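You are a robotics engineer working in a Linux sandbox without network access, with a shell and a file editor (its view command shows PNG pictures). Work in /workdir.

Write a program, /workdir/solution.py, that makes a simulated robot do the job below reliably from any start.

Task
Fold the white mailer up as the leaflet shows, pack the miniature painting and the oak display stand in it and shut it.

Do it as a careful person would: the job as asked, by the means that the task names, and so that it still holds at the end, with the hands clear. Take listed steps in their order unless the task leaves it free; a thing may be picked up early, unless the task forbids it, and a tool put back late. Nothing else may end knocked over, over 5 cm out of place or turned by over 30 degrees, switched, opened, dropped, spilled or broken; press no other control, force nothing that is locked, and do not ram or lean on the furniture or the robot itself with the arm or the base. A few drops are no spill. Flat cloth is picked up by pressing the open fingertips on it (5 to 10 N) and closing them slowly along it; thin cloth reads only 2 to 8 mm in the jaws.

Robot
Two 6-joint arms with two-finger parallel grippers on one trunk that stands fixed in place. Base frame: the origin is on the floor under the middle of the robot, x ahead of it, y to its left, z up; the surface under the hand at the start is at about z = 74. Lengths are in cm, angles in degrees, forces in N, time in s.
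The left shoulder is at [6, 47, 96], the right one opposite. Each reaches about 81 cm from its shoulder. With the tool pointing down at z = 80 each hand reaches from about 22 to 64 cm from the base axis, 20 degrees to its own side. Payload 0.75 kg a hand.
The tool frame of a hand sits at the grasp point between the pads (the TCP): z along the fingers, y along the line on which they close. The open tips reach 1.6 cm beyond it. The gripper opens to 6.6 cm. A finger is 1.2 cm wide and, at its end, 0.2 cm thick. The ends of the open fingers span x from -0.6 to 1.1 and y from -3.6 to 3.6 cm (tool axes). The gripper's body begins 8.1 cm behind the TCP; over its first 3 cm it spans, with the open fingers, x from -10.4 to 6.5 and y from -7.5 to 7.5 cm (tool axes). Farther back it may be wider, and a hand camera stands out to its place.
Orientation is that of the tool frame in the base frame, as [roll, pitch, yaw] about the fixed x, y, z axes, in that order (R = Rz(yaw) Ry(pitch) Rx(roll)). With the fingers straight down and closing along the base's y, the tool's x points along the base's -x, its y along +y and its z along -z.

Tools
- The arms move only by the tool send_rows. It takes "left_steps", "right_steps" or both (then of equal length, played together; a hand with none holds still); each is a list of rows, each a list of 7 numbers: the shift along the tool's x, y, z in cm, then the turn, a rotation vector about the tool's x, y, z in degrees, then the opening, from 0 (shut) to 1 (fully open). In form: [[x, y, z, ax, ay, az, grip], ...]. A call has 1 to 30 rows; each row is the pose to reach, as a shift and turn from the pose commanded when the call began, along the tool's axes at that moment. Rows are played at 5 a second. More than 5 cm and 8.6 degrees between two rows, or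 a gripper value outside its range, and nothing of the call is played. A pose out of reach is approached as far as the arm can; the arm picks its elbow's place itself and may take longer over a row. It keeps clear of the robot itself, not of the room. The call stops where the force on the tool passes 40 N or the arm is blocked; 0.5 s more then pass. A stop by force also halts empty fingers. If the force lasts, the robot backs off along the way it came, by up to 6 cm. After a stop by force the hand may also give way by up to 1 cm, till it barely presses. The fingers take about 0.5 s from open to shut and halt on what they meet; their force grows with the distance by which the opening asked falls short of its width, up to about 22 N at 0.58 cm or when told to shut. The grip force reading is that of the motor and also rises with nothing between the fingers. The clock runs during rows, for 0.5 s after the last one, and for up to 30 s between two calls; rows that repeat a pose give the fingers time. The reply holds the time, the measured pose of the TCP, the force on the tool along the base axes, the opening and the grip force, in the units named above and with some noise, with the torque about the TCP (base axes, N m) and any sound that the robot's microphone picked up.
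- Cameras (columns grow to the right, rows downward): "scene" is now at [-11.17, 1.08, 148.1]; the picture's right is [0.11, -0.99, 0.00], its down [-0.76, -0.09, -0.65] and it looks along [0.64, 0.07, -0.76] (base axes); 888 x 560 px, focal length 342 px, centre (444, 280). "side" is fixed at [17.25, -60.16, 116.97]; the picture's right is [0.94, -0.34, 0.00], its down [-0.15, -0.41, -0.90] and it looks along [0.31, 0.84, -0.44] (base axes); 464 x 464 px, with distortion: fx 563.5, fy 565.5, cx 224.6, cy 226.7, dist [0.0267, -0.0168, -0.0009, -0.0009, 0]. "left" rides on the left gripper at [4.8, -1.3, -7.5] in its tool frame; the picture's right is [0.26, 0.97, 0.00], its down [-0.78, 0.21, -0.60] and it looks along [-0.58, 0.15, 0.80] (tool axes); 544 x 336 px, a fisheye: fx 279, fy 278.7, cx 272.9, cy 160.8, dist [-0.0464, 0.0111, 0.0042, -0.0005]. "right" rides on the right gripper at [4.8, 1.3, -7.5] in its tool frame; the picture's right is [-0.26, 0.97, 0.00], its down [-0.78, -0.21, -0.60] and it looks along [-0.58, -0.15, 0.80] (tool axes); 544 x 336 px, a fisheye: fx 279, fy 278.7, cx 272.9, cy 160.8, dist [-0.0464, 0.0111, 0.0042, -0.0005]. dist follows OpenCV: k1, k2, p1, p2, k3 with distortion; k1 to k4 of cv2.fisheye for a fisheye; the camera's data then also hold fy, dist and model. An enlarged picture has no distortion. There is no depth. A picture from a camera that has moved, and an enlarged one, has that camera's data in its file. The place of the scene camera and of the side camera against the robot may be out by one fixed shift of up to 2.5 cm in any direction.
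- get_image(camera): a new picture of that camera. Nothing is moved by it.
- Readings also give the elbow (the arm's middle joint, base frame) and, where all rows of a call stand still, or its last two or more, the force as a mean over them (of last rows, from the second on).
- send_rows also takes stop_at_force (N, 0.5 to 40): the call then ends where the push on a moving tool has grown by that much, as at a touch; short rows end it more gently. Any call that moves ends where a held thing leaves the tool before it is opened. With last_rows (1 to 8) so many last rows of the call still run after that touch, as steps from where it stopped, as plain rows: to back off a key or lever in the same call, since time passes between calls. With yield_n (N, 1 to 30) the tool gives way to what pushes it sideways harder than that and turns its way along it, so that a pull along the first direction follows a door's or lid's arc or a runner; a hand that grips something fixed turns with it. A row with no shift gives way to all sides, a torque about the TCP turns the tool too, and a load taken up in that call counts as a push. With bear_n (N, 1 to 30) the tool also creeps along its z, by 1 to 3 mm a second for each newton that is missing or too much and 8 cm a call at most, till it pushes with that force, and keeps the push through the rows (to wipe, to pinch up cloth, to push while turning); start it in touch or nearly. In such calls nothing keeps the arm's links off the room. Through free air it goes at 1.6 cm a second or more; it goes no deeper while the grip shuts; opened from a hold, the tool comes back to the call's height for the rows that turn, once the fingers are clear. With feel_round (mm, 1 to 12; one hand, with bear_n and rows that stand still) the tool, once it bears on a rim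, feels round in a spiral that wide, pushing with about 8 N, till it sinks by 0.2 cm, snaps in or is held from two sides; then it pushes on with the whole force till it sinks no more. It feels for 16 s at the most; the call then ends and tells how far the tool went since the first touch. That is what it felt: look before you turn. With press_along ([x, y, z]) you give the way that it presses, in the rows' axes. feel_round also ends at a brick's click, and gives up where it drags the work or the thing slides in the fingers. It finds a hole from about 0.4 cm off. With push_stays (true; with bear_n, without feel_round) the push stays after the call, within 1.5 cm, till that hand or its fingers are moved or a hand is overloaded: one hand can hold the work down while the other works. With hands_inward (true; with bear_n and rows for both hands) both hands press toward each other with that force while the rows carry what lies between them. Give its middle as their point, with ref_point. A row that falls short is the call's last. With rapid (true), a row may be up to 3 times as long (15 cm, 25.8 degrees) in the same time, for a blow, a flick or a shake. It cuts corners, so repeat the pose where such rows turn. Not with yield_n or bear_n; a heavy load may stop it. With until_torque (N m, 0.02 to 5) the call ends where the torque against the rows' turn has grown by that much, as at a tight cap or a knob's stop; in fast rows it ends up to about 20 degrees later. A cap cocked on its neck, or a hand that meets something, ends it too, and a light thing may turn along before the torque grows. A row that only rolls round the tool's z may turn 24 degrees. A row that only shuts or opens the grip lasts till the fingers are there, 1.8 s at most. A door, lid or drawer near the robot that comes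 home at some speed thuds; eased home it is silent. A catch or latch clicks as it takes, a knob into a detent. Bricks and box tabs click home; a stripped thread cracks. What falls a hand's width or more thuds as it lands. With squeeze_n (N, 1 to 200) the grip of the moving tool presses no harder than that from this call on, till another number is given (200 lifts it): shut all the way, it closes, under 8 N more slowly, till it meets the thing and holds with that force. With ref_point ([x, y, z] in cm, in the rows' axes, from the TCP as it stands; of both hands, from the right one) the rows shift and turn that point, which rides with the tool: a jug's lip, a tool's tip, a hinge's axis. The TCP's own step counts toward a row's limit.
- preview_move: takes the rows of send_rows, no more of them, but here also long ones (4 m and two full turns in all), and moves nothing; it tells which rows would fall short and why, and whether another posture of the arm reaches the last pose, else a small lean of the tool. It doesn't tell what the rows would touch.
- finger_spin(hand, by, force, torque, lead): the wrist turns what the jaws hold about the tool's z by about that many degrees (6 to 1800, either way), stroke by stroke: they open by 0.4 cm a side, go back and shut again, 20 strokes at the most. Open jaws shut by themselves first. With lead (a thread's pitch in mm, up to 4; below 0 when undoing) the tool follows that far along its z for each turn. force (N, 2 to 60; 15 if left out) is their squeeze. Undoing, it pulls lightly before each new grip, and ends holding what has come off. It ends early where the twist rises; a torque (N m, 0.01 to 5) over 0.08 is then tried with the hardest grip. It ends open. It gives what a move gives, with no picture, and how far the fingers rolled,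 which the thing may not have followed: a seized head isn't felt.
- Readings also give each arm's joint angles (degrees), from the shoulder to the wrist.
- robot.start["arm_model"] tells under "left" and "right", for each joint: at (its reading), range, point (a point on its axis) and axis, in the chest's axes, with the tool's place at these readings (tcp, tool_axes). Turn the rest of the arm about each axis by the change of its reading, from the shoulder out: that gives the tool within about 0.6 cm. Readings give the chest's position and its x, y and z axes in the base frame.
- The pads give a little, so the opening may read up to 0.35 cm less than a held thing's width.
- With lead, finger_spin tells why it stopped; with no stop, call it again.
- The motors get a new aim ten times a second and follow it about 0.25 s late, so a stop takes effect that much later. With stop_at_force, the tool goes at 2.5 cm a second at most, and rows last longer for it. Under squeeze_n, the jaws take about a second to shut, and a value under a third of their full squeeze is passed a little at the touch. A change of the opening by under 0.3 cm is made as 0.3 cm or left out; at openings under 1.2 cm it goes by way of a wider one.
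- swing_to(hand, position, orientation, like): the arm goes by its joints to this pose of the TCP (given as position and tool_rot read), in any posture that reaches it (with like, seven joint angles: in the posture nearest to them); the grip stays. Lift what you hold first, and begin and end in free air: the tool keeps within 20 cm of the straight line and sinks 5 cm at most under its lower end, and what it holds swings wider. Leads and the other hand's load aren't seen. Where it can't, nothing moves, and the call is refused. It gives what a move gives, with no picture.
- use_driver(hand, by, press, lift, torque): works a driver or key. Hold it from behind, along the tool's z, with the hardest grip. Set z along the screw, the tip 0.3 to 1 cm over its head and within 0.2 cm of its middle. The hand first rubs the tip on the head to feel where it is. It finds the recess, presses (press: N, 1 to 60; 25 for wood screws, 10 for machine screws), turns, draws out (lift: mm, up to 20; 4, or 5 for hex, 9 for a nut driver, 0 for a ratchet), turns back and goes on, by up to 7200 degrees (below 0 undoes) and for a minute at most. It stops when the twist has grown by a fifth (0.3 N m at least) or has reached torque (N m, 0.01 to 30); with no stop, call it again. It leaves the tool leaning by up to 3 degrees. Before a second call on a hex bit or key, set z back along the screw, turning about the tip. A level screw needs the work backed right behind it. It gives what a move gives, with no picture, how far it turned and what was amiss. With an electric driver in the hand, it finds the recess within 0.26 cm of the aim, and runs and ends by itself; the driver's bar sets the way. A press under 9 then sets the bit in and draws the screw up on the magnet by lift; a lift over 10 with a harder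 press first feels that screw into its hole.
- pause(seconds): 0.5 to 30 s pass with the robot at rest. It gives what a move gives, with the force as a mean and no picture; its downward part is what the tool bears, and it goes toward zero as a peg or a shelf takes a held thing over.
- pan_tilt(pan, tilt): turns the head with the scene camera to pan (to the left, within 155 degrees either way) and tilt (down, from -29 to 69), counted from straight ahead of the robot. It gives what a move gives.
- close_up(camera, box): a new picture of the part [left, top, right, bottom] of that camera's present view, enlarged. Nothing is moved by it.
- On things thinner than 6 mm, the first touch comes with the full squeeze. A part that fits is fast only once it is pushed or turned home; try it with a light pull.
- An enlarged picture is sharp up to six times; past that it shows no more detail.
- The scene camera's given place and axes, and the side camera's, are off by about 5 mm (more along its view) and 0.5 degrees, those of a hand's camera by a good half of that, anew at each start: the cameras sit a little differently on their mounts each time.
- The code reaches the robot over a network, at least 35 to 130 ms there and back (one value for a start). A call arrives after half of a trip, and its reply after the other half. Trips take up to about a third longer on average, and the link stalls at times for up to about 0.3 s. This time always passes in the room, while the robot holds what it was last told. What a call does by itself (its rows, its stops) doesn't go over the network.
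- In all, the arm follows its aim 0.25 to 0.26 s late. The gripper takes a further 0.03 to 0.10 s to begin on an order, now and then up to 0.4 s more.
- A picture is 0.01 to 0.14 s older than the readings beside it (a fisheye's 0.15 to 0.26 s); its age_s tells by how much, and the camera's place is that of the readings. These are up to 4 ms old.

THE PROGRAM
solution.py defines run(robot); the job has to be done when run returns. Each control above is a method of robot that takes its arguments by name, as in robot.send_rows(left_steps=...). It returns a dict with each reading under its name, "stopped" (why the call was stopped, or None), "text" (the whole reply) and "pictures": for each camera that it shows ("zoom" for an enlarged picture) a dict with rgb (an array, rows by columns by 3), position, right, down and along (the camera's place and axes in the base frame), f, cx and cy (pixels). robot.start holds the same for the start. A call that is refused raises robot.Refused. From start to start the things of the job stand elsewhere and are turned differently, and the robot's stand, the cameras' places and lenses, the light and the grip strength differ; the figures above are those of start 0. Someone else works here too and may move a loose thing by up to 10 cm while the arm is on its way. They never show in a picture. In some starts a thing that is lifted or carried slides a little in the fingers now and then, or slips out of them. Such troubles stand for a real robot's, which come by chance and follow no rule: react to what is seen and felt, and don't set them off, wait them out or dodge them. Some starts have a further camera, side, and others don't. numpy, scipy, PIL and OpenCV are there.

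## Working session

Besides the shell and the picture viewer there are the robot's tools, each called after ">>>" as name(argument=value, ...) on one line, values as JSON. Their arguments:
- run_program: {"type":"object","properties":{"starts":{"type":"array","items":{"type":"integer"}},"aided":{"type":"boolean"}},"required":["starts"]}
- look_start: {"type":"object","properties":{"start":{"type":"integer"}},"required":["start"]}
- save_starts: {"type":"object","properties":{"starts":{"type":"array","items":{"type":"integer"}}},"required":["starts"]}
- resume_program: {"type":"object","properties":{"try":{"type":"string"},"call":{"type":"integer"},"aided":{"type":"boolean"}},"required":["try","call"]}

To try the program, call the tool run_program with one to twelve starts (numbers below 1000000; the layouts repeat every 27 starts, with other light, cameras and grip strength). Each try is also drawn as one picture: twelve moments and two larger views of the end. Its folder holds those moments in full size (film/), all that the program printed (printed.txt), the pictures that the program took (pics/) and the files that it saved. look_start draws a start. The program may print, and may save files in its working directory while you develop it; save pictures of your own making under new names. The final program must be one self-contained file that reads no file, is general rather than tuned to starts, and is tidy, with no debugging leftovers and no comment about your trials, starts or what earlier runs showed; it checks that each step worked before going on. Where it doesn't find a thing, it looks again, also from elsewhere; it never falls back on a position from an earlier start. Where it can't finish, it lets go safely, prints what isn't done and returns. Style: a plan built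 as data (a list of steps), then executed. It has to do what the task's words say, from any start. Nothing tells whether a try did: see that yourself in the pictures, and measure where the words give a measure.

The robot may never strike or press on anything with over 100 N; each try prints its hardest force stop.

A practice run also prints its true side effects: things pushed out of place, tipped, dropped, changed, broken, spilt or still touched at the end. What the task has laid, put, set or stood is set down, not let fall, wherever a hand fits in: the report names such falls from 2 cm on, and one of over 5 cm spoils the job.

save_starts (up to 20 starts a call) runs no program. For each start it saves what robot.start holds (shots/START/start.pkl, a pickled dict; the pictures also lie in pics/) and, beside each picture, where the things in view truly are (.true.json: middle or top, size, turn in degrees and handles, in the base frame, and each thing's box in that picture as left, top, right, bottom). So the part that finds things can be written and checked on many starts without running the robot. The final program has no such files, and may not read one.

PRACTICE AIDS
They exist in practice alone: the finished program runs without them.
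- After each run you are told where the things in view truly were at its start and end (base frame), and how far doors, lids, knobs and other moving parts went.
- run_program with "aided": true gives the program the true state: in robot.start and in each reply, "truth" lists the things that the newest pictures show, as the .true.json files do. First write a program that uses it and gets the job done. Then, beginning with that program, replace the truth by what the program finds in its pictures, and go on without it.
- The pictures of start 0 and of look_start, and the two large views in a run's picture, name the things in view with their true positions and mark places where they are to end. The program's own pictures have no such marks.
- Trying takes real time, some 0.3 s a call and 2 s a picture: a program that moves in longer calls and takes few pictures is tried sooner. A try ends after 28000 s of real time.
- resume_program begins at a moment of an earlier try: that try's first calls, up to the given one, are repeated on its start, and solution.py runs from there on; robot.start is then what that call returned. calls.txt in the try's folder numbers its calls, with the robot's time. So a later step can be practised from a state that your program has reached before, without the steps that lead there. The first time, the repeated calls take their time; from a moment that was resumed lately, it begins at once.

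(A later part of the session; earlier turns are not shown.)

```bash
cd /workdir && cat dev/plan.py; cat dev/dbg.py; cat dev/mk.sh
```

```text
# ---------------------------------------------------------------- packing
LOW_GRIP = 0.55                                               # height of the fingertips beside a thing that is taken


class Job(Folder):
    load = None                                               # the thing in a hand

    def find(self, thing):
        """Where a thing lies. It is sought with the hands aside, then with them out of view, then by its hand's camera."""
        state = self.spot(thing, 'scene')
        if not state:
            self.stow()
            state = self.spot(thing, 'scene')
        for x in (34, 46, 54):
            if not state:
                self.swing(thing.hand, Aim(np.array([x, thing.parking[1], TABLE+20]), frame([0.3, 0, -1], -X)))
                state = self.spot(thing, thing.hand)
        if not state:
            raise Failed(f'the {thing.name} cannot be found')
        self.aside(*HANDS)
        return state

    def over_thing(self, state, grip, z, **more):
        """An aim above a thing; grip gives the tool's axes in the thing's frame."""
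        return Aim(np.array([state['x'], state['y'], TABLE+z]), rot('z', state['yaw'])@grip, **more)

    def take(self, thing, state, grip):
        hand, arm, width = thing.hand, self.arms[thing.hand], thing.size[1]
        self.travel({hand: self.over_thing(state, grip, 9)})
        for height in (9, 4):
            self.move({hand: self.over_thing(state, grip, height)}, free=True)
            seen = self.spot(thing, hand, state)
            if not seen or np.hypot(seen['x']-state['x'], seen['y']-state['y']) > 2.5:
                raise Failed(f'the {thing.name} is not where it was')
            state.update(seen, yaw=(seen['yaw']-state['yaw']+90) % 180-90+state['yaw'])
        self.move({hand: self.over_thing(state, grip, 2.6)}, free=True)
        self.move({hand: self.over_thing(state, grip, LOW_GRIP)}, step=0.7)
        if arm.miss(arm.aim)[2] < -0.7:
            raise Failed(f'a finger came down on the {thing.name}')
        self.move({hand: self.over_thing(state, grip, LOW_GRIP, gap=width, bite=1.5)}, squeeze_n=16, hold=3)
        self.load = thing
        self.check_grip()

    def check_grip(self):
        thing = self.load
        if abs(self.arms[thing.hand].gap-thing.size[1]+0.1) > 0.45:
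            self.load = None
            raise Failed(f'the {thing.name} is not in the hand')

    def let_go(self, gap):
        hand, self.load = self.load.hand, None
        self.move({hand: self.arms[hand].aim.eased(gap=gap, bite=0.)}, hold=2)
        self.move({hand: self.arms[hand].aim.shifted(3*UP)}, step=1.)
        self.rise(hand, height=12)

    def set_down(self):
        """Puts what is held on the table, beside the mailer."""
        hand = self.load.hand
        aim = self.arms[hand].aim.eased()
        x = SIDE[hand]*(aim.at-self.origin)@self.axes[:, 0]
        if x < 20 and self.angle('front') > 20:
            self.rise(hand, height=9)
            self.move({hand: self.beside(self.arms[hand].aim, [SIDE[hand]*(20-x), -2, 0])})
        aim = self.arms[hand].aim
        self.move({hand: aim.shifted((TABLE+LOW_GRIP-aim.at[2])*UP)}, step=1.)
        self.let_go(OPEN)

    def packing_grip(self, thing, state):
        """The grip that will lay a thing in the mailer from front to back, and how cramped it is where the thing lies."""
        grips = [rot('z', turned)@pose(SIDE[thing.hand], 0, -15, 90) for turned in (90, -90)]
        cramps = [max(self.arms[thing.hand].cramp(self.over_thing(state, grip, z)) for z in (LOW_GRIP, 9)) for grip in grips]
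        return grips[np.argmin(cramps)], min(cramps)

    def park(self, thing):
        """Moves a thing, just above the table, to where the folding leaves it alone and it is easy to take."""
        hand, state = thing.hand, self.find(thing)
        inmost = np.min(-SIDE[hand]*(np.concatenate(thing.faces(state))[:, 1]-thing.parking[1]))
        if inmost > -2 and self.packing_grip(thing, state)[1] < 0.3:
            return

        def carry(grip, turned, z, **more):
            ends = [[state[k] for k in PLACE], [*thing.parking, state['yaw']+turned]]
            return [self.over_thing(dict(zip(PLACE, at)), grip, z, **more) for at in np.linspace(*ends, 10)]

        def cost(way):
            along, across, spin, turned = way
            cramp = max(self.arms[hand].cramp(aim) for aim in carry(pose(1, along, across, spin), turned, LOW_GRIP))
            return cramp+abs(along)/300+abs(across)/40+abs(turned)/1000
        ways = product((0, 15, -15, 30, -30, 40, -40), (0, 10, -10), (0, 180), (-state['yaw'] % 180, -state['yaw'] % 180-180))
        *lean, turned = min(ways, key=cost)
        self.take(thing, state, pose(1, *lean))
        self.rise(hand, height=LOW_GRIP+1.5)
        path = carry(pose(1, *lean), turned, LOW_GRIP+1.5, gap=thing.size[1], bite=1.5)
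        self.move({hand: path}, free=True)
        self.check_grip()
        self.move({hand: path[-1].shifted(-1.5*UP)}, step=0.5)
        self.let_go(OPEN)

    def in_box(self, state):
        x, y, _ = (np.array([state['x'], state['y'], TABLE])-self.origin)@self.axes
        return abs(x) < 7.5 and abs(y) < 4

    def pack(self, thing):
        hand, s, state = thing.hand, SIDE[thing.hand], self.find(thing)
        if self.in_box(state):
            return
        if self.packing_grip(thing, state)[1] > 1:
            self.park(thing)
            self.aside(hand)
            state = self.find(thing)
        self.take(thing, state, self.packing_grip(thing, state)[0])

        def at(x, y, z):
            return self.aim([x, y, z], pose(s, 0, -15, 90), thing.size[1], bite=1.5)
        x, y = thing.seat
        self.rise(hand, height=3)
        self.check_grip()
        self.travel({hand: at(s*21, -4, 4)})
        self.check_grip()
        self.move({hand: [at(s*18, -4, 8.5), at(s*13, -3, 9)]}, step=3., free=True)
        self.confirm(hand)
        self.move({hand: at(x, -2, 8.5)}, free=True)
        self.move({hand: at(x, y, 7.5)}, step=1., free=True)
        self.check_grip()
        self.in_hand(thing)
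        self.move({hand: at(x, y, LOW_GRIP+THICK)}, step=0.7)
        if self.arms[hand].miss(self.arms[hand].aim)[2] < -0.8:
            raise Failed(f'the {thing.name} does not go down into the mailer')
        self.let_go(thing.size[1]+0.6)
        self.aside(hand)
        self.survey()
        if not self.in_box(self.find(thing)):
            raise Failed(f'the {thing.name} is not in the mailer')

    def in_hand(self, thing):
        self.picture(thing.hand)

    def retreat(self):
        """Sets down what is held and takes the hands away, the one that moved last first."""
        for hand in self.order[::-1]:
            for _ in range(3):
                try:
                    if self.load and self.load.hand == hand:
                        self.set_down()
                    self.withdraw(hand)
                    break
                except Failed as trouble:
                    print(f'Taking the {hand} hand away: {trouble}')


# ---------------------------------------------------------------- the plan
@dataclass
class Step:
    what: str
    do: Callable
    args: tuple = ()
    station: tuple = None                                     # x, y and yaw that the mailer needs for it
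    goal: dict = field(default_factory=dict)                  # the least angles at which creases have to stay after it
    also: tuple = ()                                          # other creases that it may move


PAINTING = Thing('miniature painting', (10, 5, 1.8), 0., 'left', (42, 49), (-2.6, 0.55))
STAND = Thing('oak display stand', (7, 4.2, 1.7), -0.48, 'right', (48, -25.5), (3.2, 0.8))
NEAR, TURNED, MIDDLE = (33, 1, -90), (33, 9, -65), (36.5, 4, -90)
WALLS = ('front', 'back')
TRIES = 4
PLAN = [
    Step('find the mailer', Job.begin),
    Step('move the stand clear of the folding', Job.park, (STAND,)),
    Step('move the painting clear of the folding', Job.park, (PAINTING,)),
    Step('lift the left side off the table', Job.lift_side, ('left',), NEAR, {'left inner': 15}),
    Step('lift the right side off the table', Job.lift_side, ('right',), NEAR, {'right inner': 15}),
    Step('lift the left wing off the table', Job.lift_wing, (), TURNED, {'left wing': 5}),
    Step('fold the front wall up', Job.fold_front, (), TURNED, {'front': 66}),
    Step('raise the back wall', Job.raise_back, (), TURNED, {'back': 48}),
    Step('fold the back wall up', Job.fold_back, (), MIDDLE, {'back': 76}, ('front',)),
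    Step('fold the right ears in', Job.fold_ears, ('right',), MIDDLE, {'right back ear': 75, 'right front ear': 75}, WALLS),
    Step('fold the left ears in', Job.fold_ears, ('left',), MIDDLE, {'left back ear': 75, 'left front ear': 75}, WALLS),
    Step('fold and lock the left side', Job.lock_side, ('left',), MIDDLE, {'left outer': 82}, WALLS),
    Step('fold and lock the right side', Job.lock_side, ('right',), MIDDLE, {'right outer': 82}, WALLS),
    Step('pack the painting', Job.pack, (PAINTING,), MIDDLE),
    Step('pack the stand', Job.pack, (STAND,), MIDDLE),
    Step('fold the tuck flap', Job.fold_tuck, (), MIDDLE, {'tuck': 35}, ('lid',)),
    Step('bend the right wing', Job.bend_wing, ('right',), MIDDLE, {'right wing': 58}, ('lid',)),
    Step('bend the left wing', Job.bend_wing, ('left',), MIDDLE, {'left wing': 58}, ('lid',)),
    Step('fold the wings in', Job.fold_wings, (), MIDDLE, dict.fromkeys(WINGS, 88), ('lid', 'tuck')),
    Step('shut the lid', Job.shut, (), MIDDLE, {'lid': 86})]


def carry_out(job, step):
    """Does a step, and does it again till it is seen to have worked. Tells whether it has."""
    creases = [name for name in PANELS if name in (*step.also, *step.goal)]

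    def short():
        return [f'the {name} is at {job.angle(name):.0f} degrees' for name, least in step.goal.items() if job.angle(name) < least]
    for attempt in range(TRIES):
        try:
            if attempt and job.scene:
                job.survey(creases)
            if short() or not step.goal:
                job.anchor()
                if step.station:
                    job.place(step.station)
                step.do(job, *step.args)
                job.aside(*HANDS)
                job.survey(creases)
            if short():
                raise Failed(', '.join(short()))
            return True
        except Failed as trouble:
            print(f'Try {attempt+1} to {step.what}: {trouble}')
            job.retreat()
    return False


def run(robot):
    job = Job(robot)
    for i, step in enumerate(PLAN):
        if not carry_out(job, step):
            print('Not done:', '; '.join(left.what for left in PLAN[i:]))
            return
    print('The mailer is folded, packed and shut.')


# ---- debugging aids (never in the final file)
import pickle, builtins, sys, traceback
say = builtins.print
def log(*a):
    with open('log.txt', 'a') as f: say(*a, file=f)
def print(*a): say(*a); log('#', *a)
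np.set_printoptions(precision=2, suppress=True, linewidth=200)
def vec(v, n=2): return ','.join(f'{c:.{n}f}' for c in v)
def abbr(name): return ''.join({'left': 'L', 'right': 'R', 'front': 'f', 'back': 'b', 'ear': 'E', 'outer': 'out', 'inner': 'in', 'wing': 'W'}.get(w, w) for w in name.split())
TRUE, SHOWN, ITEMS = {}, {}, {}
def absorb(reply):
    for t in reply.get('truth', []):
        if t['name'] == 'white mailer': TRUE.update(x=t['centre'][0], y=t['centre'][1], yaw=t['yaw'], tilt=t['tilt'])
        elif 'now' in t: TRUE[t['name'][13:].replace('wall top', 'top').replace(' wall', '').replace('lid wing', 'wing').replace(' flap', '')] = t['now']
        elif t['name'] in ('miniature painting', 'oak display stand'): ITEMS[t['name']] = t
def brief():
    out = []
    if 'x' in TRUE:
        b = np.array([TRUE['x'], TRUE['y'], TRUE['yaw']/5, TRUE['tilt']/3])
        if np.abs(b-SHOWN.get('box', 99)).max() > 0.19: SHOWN['box'] = b; out.append(f"box {TRUE['x']},{TRUE['y']},{TRUE['yaw']:.0f}"+(f" tilt{TRUE['tilt']}" if TRUE['tilt'] else ''))
    out += [f'{abbr(k)}={v:.0f}' for k, v in sorted(TRUE.items()) if k in PANELS and abs(v-SHOWN.get(k, 0)) > 1.5 and not SHOWN.update({k: v})]
    for k, t in ITEMS.items():
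        b = np.array([*t['centre'], t['yaw']/10, t['tilt']/10])
        if np.abs(b-SHOWN.get(k, 999)).max() > 0.15: SHOWN[k] = b; out.append(f"{k.split()[-1]} {vec(t['centre'], 1)},{t['yaw']:.0f}"+(f" tilt{t['tilt']}" if t['tilt'] else ''))
    return ' '.join(out)
def wrap(cls, name):
    def deco(f):
        old = getattr(cls, name); setattr(cls, name, lambda self, *a, **k: f(old, self, *a, **k))
    return deco
def caller():
    f = sys._getframe(2); names = []
    while f and len(names) < 2:
        if f.f_code.co_name not in ('<lambda>', '_', 'travel', 'move', '<dictcomp>', 'run', 'carry_out'): names.append(f.f_code.co_name+(f':{f.f_lineno-f.f_code.co_firstlineno}' if not names else ''))
        f = f.f_back
    return '<'.join(names[:1])
@wrap(Rig, 'call')
def _(old, self, control, **k):
    r = old(self, control, **k); absorb(r)
    notes = [l[:170] for l in r.get('text', '').split('\n') if 'heard' in l or 'stopped in' in l or 'out of reach' in l or 'left the tool' in l]
    if notes or r.get('stopped'): log('  !', control, notes or r['stopped'][:170])
    if r.get('pictures') and control in ('get_image', 'close_up'): self.shots = getattr(self, 'shots', 0)+1
    return r
def hands(job, names):
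    out = []
    for h in names:
        a = job.arms[h]; n = a.now(); B, o = (job.axes, job.origin) if job.state else (np.eye(3), np.zeros(3))
        out.append(f"{h[0]} {vec((n.tip(a.aim.side)-o)@B)} m{vec(a.miss(a.aim)@B, 1)} gap{a.gap} g{a.squeeze:.0f} F{vec(a.reading('contact_force')@B, 0)}")
    return ' | '.join(out)
@wrap(Rig, 'move')
def _(old, self, ways, **k):
    who = caller()
    try: old(self, ways, **k)
    finally: log(f"{self.last['time']:.0f}", who, hands(self, ways), brief())
@wrap(Rig, 'wait')
def _(old, self, seconds):
    old(self, seconds)
    if seconds > 1: log('  wait', brief())
LAST = {}
@wrap(Shape, 'snap')
def _(old, self, *a):
    LAST['fit'] = f = old(self, *a); LAST['best'] = max(f.hits, LAST.get('best', 0))
    if f.hits == LAST['best']: LAST['top'] = (f.hits, f.share, [f.state.get(k, 0) for k in CAMERA])
    return f
@wrap(Eyes, 'look')
def _(old, self, camera, creases={}, picture=None):
    LAST['best'] = 0; ok = old(self, camera, creases, picture); hits, share, err = LAST['top']
    log(f"  look#{self.shots} {camera} {'ok' if ok else 'NO'} {hits} {share:.2f} err {vec(err)} at {vec([self.state[k] for k in PLACE])}"
        + (f" off {vec([self.state[k]-TRUE[k] for k in PLACE], 1)}" if 'x' in TRUE else ''),
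        *(f"{abbr(k)}={self.state.get(k, 0):.0f}/{TRUE.get(k, np.nan):.0f}" for k in creases))
    return ok
@wrap(Eyes, 'picture')
def _(old, self, camera, *a):
    p = old(self, camera, *a)
    SHOTS[self.shots] = dict(camera=camera, state=dict(self.state), true=dict(TRUE), items=dict(ITEMS), job=snapshot(self), last={k: v for k, v in self.last.items() if k not in ('pictures', 'text', 'truth')})
    return p
@wrap(Eyes, 'touched')
def _(old, self, hand, height):
    a = self.arms[hand]; z = a.now().tip(a.aim.side)[2]; old(self, hand, height); log(f'  touched {hand} {z-TABLE:.2f} -> {a.now().tip(a.aim.side)[2]-TABLE:.2f}')
@wrap(Eyes, 'find_mount')
def _(old, self, hand):
    old(self, hand); log('  mount', hand, LAST['fit'].hits, self.mounts[hand][:3])
@wrap(Eyes, 'spot')
def _(old, self, thing, camera, near=None):
    st = old(self, thing, camera, near); t = ITEMS.get(thing.name)
    log(f'  spot#{self.shots} {thing.name.split()[-1]} {camera}', st and f"{vec([st[k] for k in PLACE])} {LAST['fit'].hits} {LAST['fit'].share:.2f}", t and f"true {vec(t['centre'], 1)},{t['yaw']:.0f}")
    return st
SHOTS, CKPT = {}, {}
def snapshot(job):
    return pickle.dumps(({k: v for k, v in job.__dict__.items() if k not in ('robot', 'last', 'arms', 'scene', 'load')},
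                         job.scene and {k: v for k, v in job.scene.items() if k != 'rgb'},
                         {h: {k: (v.__dict__ if k == 'aim' else v) for k, v in a.__dict__.items() if k != 'rig'} for h, a in job.arms.items()}))
def restore(job, raw):
    own, scene, arms = pickle.loads(raw); job.__dict__.update(own); job.scene = scene and {**scene, 'rgb': np.zeros((560, 888, 3))}
    for h, d in arms.items(): job.arms[h].__dict__.update({**d, 'aim': Aim(**d['aim'])})
def run(robot):
    job = Job(robot); first = 0; absorb(robot.start)
    if robot.start['time'] > 0.05:
        t = min(SAVED, key=lambda k: abs(k-robot.start['time'])); first, raw = SAVED[t]; restore(job, raw); job.shots = 0
        CKPT.update({k: v for k, v in SAVED.items() if k <= t}); log('resumed', t, robot.start['time'])
    try:
        for i, step in list(enumerate(PLAN))[first:globals().get('UNTIL')]:
            job.wait(0.5); CKPT[round(job.last['time'], 1)] = (i, snapshot(job)); pickle.dump(CKPT, open('ckpt.pkl', 'wb')); log('==', i, step.what, f"t={job.last['time']:.0f}")
            if not carry_out(job, step):
                print('Not done:', i, step.what); break
        else:
            print('All done.'); job.wait(0.5); CKPT[round(job.last['time'], 1)] = (i+1, snapshot(job))
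        if job.state: job.picture('scene', None, 20)
    except Exception:
        print(traceback.format_exc()[-900:])
    finally:
        pickle.dump(SHOTS, open('shots.pkl', 'wb')); pickle.dump(CKPT, open('ckpt.pkl', 'wb'))
        log('end', ' '.join(f'{abbr(k)}={v:.0f}' for k, v in TRUE.items()))
#!/bin/sh
# mk.sh final | mk.sh dev ['extra python'] [RUN_START]: builds solution.py; with RUN_START (e.g. 061_start4) embeds its checkpoints
cd /workdir; cat dev/core.py dev/vis.py dev/eyes.py dev/hands.py dev/fold.py dev/plan.py > solution.py
[ "$1" = dev ] && { cat dev/dbg.py >> solution.py; echo "$2" >> solution.py; }
[ -n "$3" ] && python3 - $3 <<'P'
import sys,pickle,base64,zlib
d='/workdir/runs/'+sys.argv[1]; raw=open(d+'/ckpt.pkl','rb').read(); ck=pickle.loads(raw)
open('/workdir/solution.py','a').write(f"\nimport base64, zlib\nSAVED = pickle.loads(zlib.decompress(base64.b64decode({base64.b64encode(zlib.compress(raw))!r})))\n")
calls=[l.split() for l in open(d+'/calls.txt') if l[0].isdigit()]
print(sys.argv[1], '; '.join(f"{v[0]}@{min((c for c in calls if 'pause' in ' '.join(c)),key=lambda c:abs(float(c[1])-t))[0]}" for t,v in list(ck.items())))
P
python3 -m py_compile solution.py
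```

```bash
cd /workdir; ls runs/061_start6; cat dev/mock.py; cat dev/tools.py dev/sheet.py
```

```text
calls.txt
ckpt.pkl
film
film.png
log.txt
pics
printed.txt
shots.pkl
solution.py
"""mock.py starts [first step [last]]: runs the final build on an ideal arm; prints reach, joint margins and clearances per step."""
import sys, pickle, json, numpy as np
from scipy.spatial import cKDTree
G = {'__name__': 'sol'}; exec(''.join(open(f'/workdir/dev/{n}.py').read() for n in ('core', 'vis', 'eyes', 'hands', 'fold', 'plan')), G); globals().update({k: v for k, v in G.items() if not k.startswith('__')})
def boxpts(x, y, b, d=1.0):
    g = np.stack(np.meshgrid(*[np.linspace(u, v, max(2, int(abs(v-u)/d)+1)) for u, v in (x, y, b)]), -1).reshape(-1, 3); g[:, 2] = 1.62-g[:, 2]; return g
BODYPTS = {h: dict(rail=boxpts((-3.2, 3.2), (-7.5, 7.5), (8.8, 11.8), 1.5), d405=boxpts((-10.4, -3), (-2.5, 2.5), (11, 15.5), 1.5),
    cam=boxpts((3, 6.5), (-3, .5) if h == 'left' else (-.5, 3), (9, 11), 1.5), wrist=boxpts((-2.8, 2.8), (-2.8, 2.8), (11.8, 24), 2)) for h in HANDS}
class Mock:
    class Refused(Exception): pass
    def __init__(s, st):
        s.start = st; s.t = 0; s.pose = {h: (np.array(st[h+'_position']), Rot.from_euler('xyz', st[h+'_tool_rot'], degrees=True).as_matrix()) for h in HANDS}; s.gap = dict.fromkeys(HANDS, 6.6)
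        s.q = {h: np.delete(np.array(st[h+'_joint angles'], float), 2) for h in HANDS}; s.worst = {}; s.job = None; s.on = True
    def reply(s):
        r = dict(time=s.t, stopped=None, text='click', pictures={'scene': {}})
        for h in HANDS:
            r.update({h+'_position': s.pose[h][0], h+'_tool_rot': Rot.from_matrix(s.pose[h][1]).as_euler('xyz', degrees=True), h+'_finger_gap': s.gap[h], h+'_joint angles': np.insert(s.q[h], 2, 0), h+'_contact_force': [0, 0, 0], h+'_gripper_force': 5})
        return r
    def note(s, key, v, what=''):
        if v < s.worst.get(key, (1e9,))[0]:
            f = sys._getframe(); 
            while f.f_code.co_filename != '<string>' or f.f_code.co_name in ('call', 'send', 'move', 'travel', 'swing', 'swing_joints'): f = f.f_back
            s.worst[key] = (v, f'{what}@{f.f_code.co_name}:{f.f_lineno-f.f_code.co_firstlineno}')
    def check(s):
        pts = {h: {k: v@s.pose[h][1].T+s.pose[h][0] for k, v in BODYPTS[h].items()} for h in HANDS}
        for h in HANDS:
            j = chain(h, s.q[h])[2]; line = np.concatenate([np.linspace(j[1], j[2], 8), np.linspace(j[2], j[3], 10)])
            pts[h]['arm'] = (line[:, None]+3.5*np.array([[1, 0, 0], [-1, 0, 0], [0, 1, 0], [0, -1, 0], [0, 0, 1], [0, 0, -1]])).reshape(-1, 3)[18:]
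            q = s.q[h]; m = np.minimum(q-LOW, HIGH-q); s.note(h[0]+' limit', m.min(), f'j{m.argmin()}'); s.note(h[0]+' q4', abs(q[4]))
            s.note(h[0]+' stretch', 60.6-np.linalg.norm(j[3]-SHOULDER[h]))
            for k, P in pts[h].items():
                s.note(h[0]+' table', P[:, 2].min()-74, k)
                s.note(h[0]+' plate', np.hypot(np.maximum(P[:, 0]-17, 0), np.maximum(P[:, 2]-83.3, 0)).min(), k)
                s.note(h[0]+' counter', np.hypot(np.maximum(P[:, 1]+38, 0), np.maximum(P[:, 2]-91, 0)).min(), k)
                s.note(h[0]+' leaflet', np.hypot(np.maximum(62-P[:, 0], 0), np.maximum(np.abs(P[:, 1]-11)-21, 0)).min(), k)
        A, B = (np.concatenate(list(pts[h].values())) for h in HANDS); s.note('hands', cKDTree(A).query(B)[0].min())
    def send_rows(s, left_steps=None, right_steps=None, **o):
        st = {h: (r, *s.pose[h]) for h, r in (('left', left_steps), ('right', right_steps)) if r}
        n = len(next(iter(st.values()))[0])
        for i in range(n):
            for h, (r, p, R) in st.items():
                s.pose[h] = (p+R@r[i][:3], R@turn(r[i][3:6])); s.q[h] = ik(h, *s.pose[h], s.q[h]); s.gap[h] = NOTED[h][-1].gap
            if s.on and (i % 2 or i == n-1): s.check()
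        s.t += n*0.2+0.5; return s.reply()
    def swing_to(s, hand, position, orientation, like):
        q0, q1 = s.q[hand], ik(hand, np.array(position), Rot.from_euler('xyz', orientation, degrees=True).as_matrix(), np.delete(np.array(like), 2))
        for f in np.linspace(0.1, 1, 10):
            s.q[hand] = q0+f*(q1-q0); s.pose[hand] = chain(hand, s.q[hand])[:2]
            if s.on: s.check()
        s.t += 2; return s.reply()
    def get_image(s, camera): return s.reply()
    def pan_tilt(s, **k): return s.reply()
    def pause(s, seconds): s.t += seconds; return s.reply()
G['SAG'][:] = 0; G['LAG'][:] = 0; G['STIFF'][:] = 1e9
NOTED = {}; _rows = Arm.rows
def rows(self, aims): NOTED[self.name] = aims; return _rows(self, aims)
Arm.rows = rows
for k in ('look', 'measure', 'find_mount', 'touched', 'picture', 'confirm', 'in_hand'): setattr(Job, k, lambda *a, **k: True)
def search_mailer(j, camera): j.state = dict(WORLD['white mailer'])
def spot(j, thing, camera, near=None): return dict(WORLD[thing.name])
_let = Job.let_go
def let_go(j, gap):
    a = j.arms[j.load.hand].aim; WORLD[j.load.name] = dict(x=a.at[0], y=a.at[1], yaw=np.degrees(np.arctan2(-a.R[0, 1], a.R[1, 1]))); _let(j, gap)
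Job.search_mailer, Job.spot, Job.let_go = search_mailer, spot, let_go
LIM = {'limit': 6, 'q4': 12, 'stretch': 2.5, 'table': 1.2, 'plate': 1.5, 'counter': 2, 'leaflet': 2, 'hands': 2.5}
first, last = (int(sys.argv[2]) if len(sys.argv) > 2 else 0), (int(sys.argv[3]) if len(sys.argv) > 3 else 99)
for n in (sys.argv[1].split(',') if sys.argv[1] != 'all' else [k for k in range(27) if k != 14]):
    st = pickle.load(open(f'/workdir/shots/{n}/start.pkl', 'rb')); truth = json.load(open(f'/workdir/shots/{n}/pics/000_scene.true.json'))
    if isinstance(truth, dict): truth = next(v for v in truth.values() if isinstance(v, list))
    WORLD = {t['name']: dict(x=t['centre'][0], y=t['centre'][1], yaw=t['yaw']) for t in truth if 'centre' in t and 'yaw' in t}
    if not all(k in WORLD for k in ('white mailer', 'miniature painting', 'oak display stand')): print(n, 'hidden'); continue
    m = Mock(st); j = m.job = Job(m)
    for i, step in enumerate(PLAN[:last+1]):
        m.on = i >= first; m.worst = {}; ok = carry_out(j, step)
        notes = '; '.join(f'{k} {v:.1f} {w}' for k, (v, w) in m.worst.items() if v < LIM[k.split()[-1]])
        if notes or not ok: print(f'start {n} step {i} t={m.t:.0f}:', notes)
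        if not ok: break
    print(f'start {n} total {m.t:.0f}') if last == 99 else None
import json, glob, os, pickle
for _n in ('core', 'vis', 'eyes'): exec(open(f'/workdir/dev/{_n}.py').read())
def load(png):
    d = json.load(open(png[:-4]+'.json')); d['rgb'] = cv2.imread(png)[..., ::-1].copy(); return d
def draw(shape, state, scale=1.5, reach=0.12):
    view = shape.view; px, _, _, _, drop, shown = shape.across(state, reach)
    im = cv2.resize(view.rgb[..., ::-1].astype(np.uint8), None, fx=scale, fy=scale, interpolation=cv2.INTER_CUBIC)
    for p, on, vis in zip(px, drop.max(1) > 0.12, shown):
        if vis: cv2.circle(im, tuple(int(v) for v in (p*scale-0.5)*16), 22, (0, 200, 0) if on else (0, 0, 255), -1, cv2.LINE_AA, 4)
    return im
def true_state(things):
    st = {}
    for t in things:
        if t['name'] == 'white mailer': st.update(x=t['centre'][0], y=t['centre'][1], yaw=t['yaw'])
        if 'now' in t: st[t['name'][13:].replace('wall top', 'top').replace(' wall', '').replace('lid wing', 'wing').replace(' flap', '')] = t['now']
    return st
def grid(ims, cols, w):
    ims = [cv2.resize(i, (w, int(w*ims[0].shape[0]/ims[0].shape[1])), interpolation=cv2.INTER_AREA) for i in ims]
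    while len(ims) % cols: ims.append(ims[0]*0)
    cv2.imwrite('/workdir/tmp/a.png', np.vstack([np.hstack(ims[i:i+cols]) for i in range(0, len(ims), cols)]))
"""sheet.py RUN [pattern] [cols] [width] [slice] : contact sheet of a run's pictures -> tmp/a.png"""
import sys, glob, cv2, numpy as np, os
run=glob.glob(f'/workdir/runs/{int(sys.argv[1]):03d}_*')[0]
pat=sys.argv[2] if len(sys.argv)>2 else 'zoom'
cols=int(sys.argv[3]) if len(sys.argv)>3 else 3
w=int(sys.argv[4]) if len(sys.argv)>4 else 500
fs=sorted(glob.glob(run+'/film/*.png')) if pat=='film' else sorted(f for p in pat.split(',') for f in glob.glob(f'{run}/pics/*{p}*.png') if not os.path.basename(f).startswith('000'))
if len(sys.argv)>5:
    fs=eval('fs['+sys.argv[5]+']') if ':' in sys.argv[5] else [fs[int(i)] for i in sys.argv[5].split(',')]
ims=[]
for f in fs:
    im=cv2.resize(cv2.imread(f),(w,int(w*560/888)),interpolation=cv2.INTER_AREA)
    cv2.putText(im,os.path.basename(f)[:-4],(3,14),0,0.5,(0,0,255),1); ims.append(im)
while len(ims)%cols: ims.append(np.zeros_like(ims[0]))
cv2.imwrite('/workdir/tmp/a.png',np.vstack([np.hstack(ims[i:i+cols]) for i in range(0,len(ims),cols)]))
print(len(fs))
```

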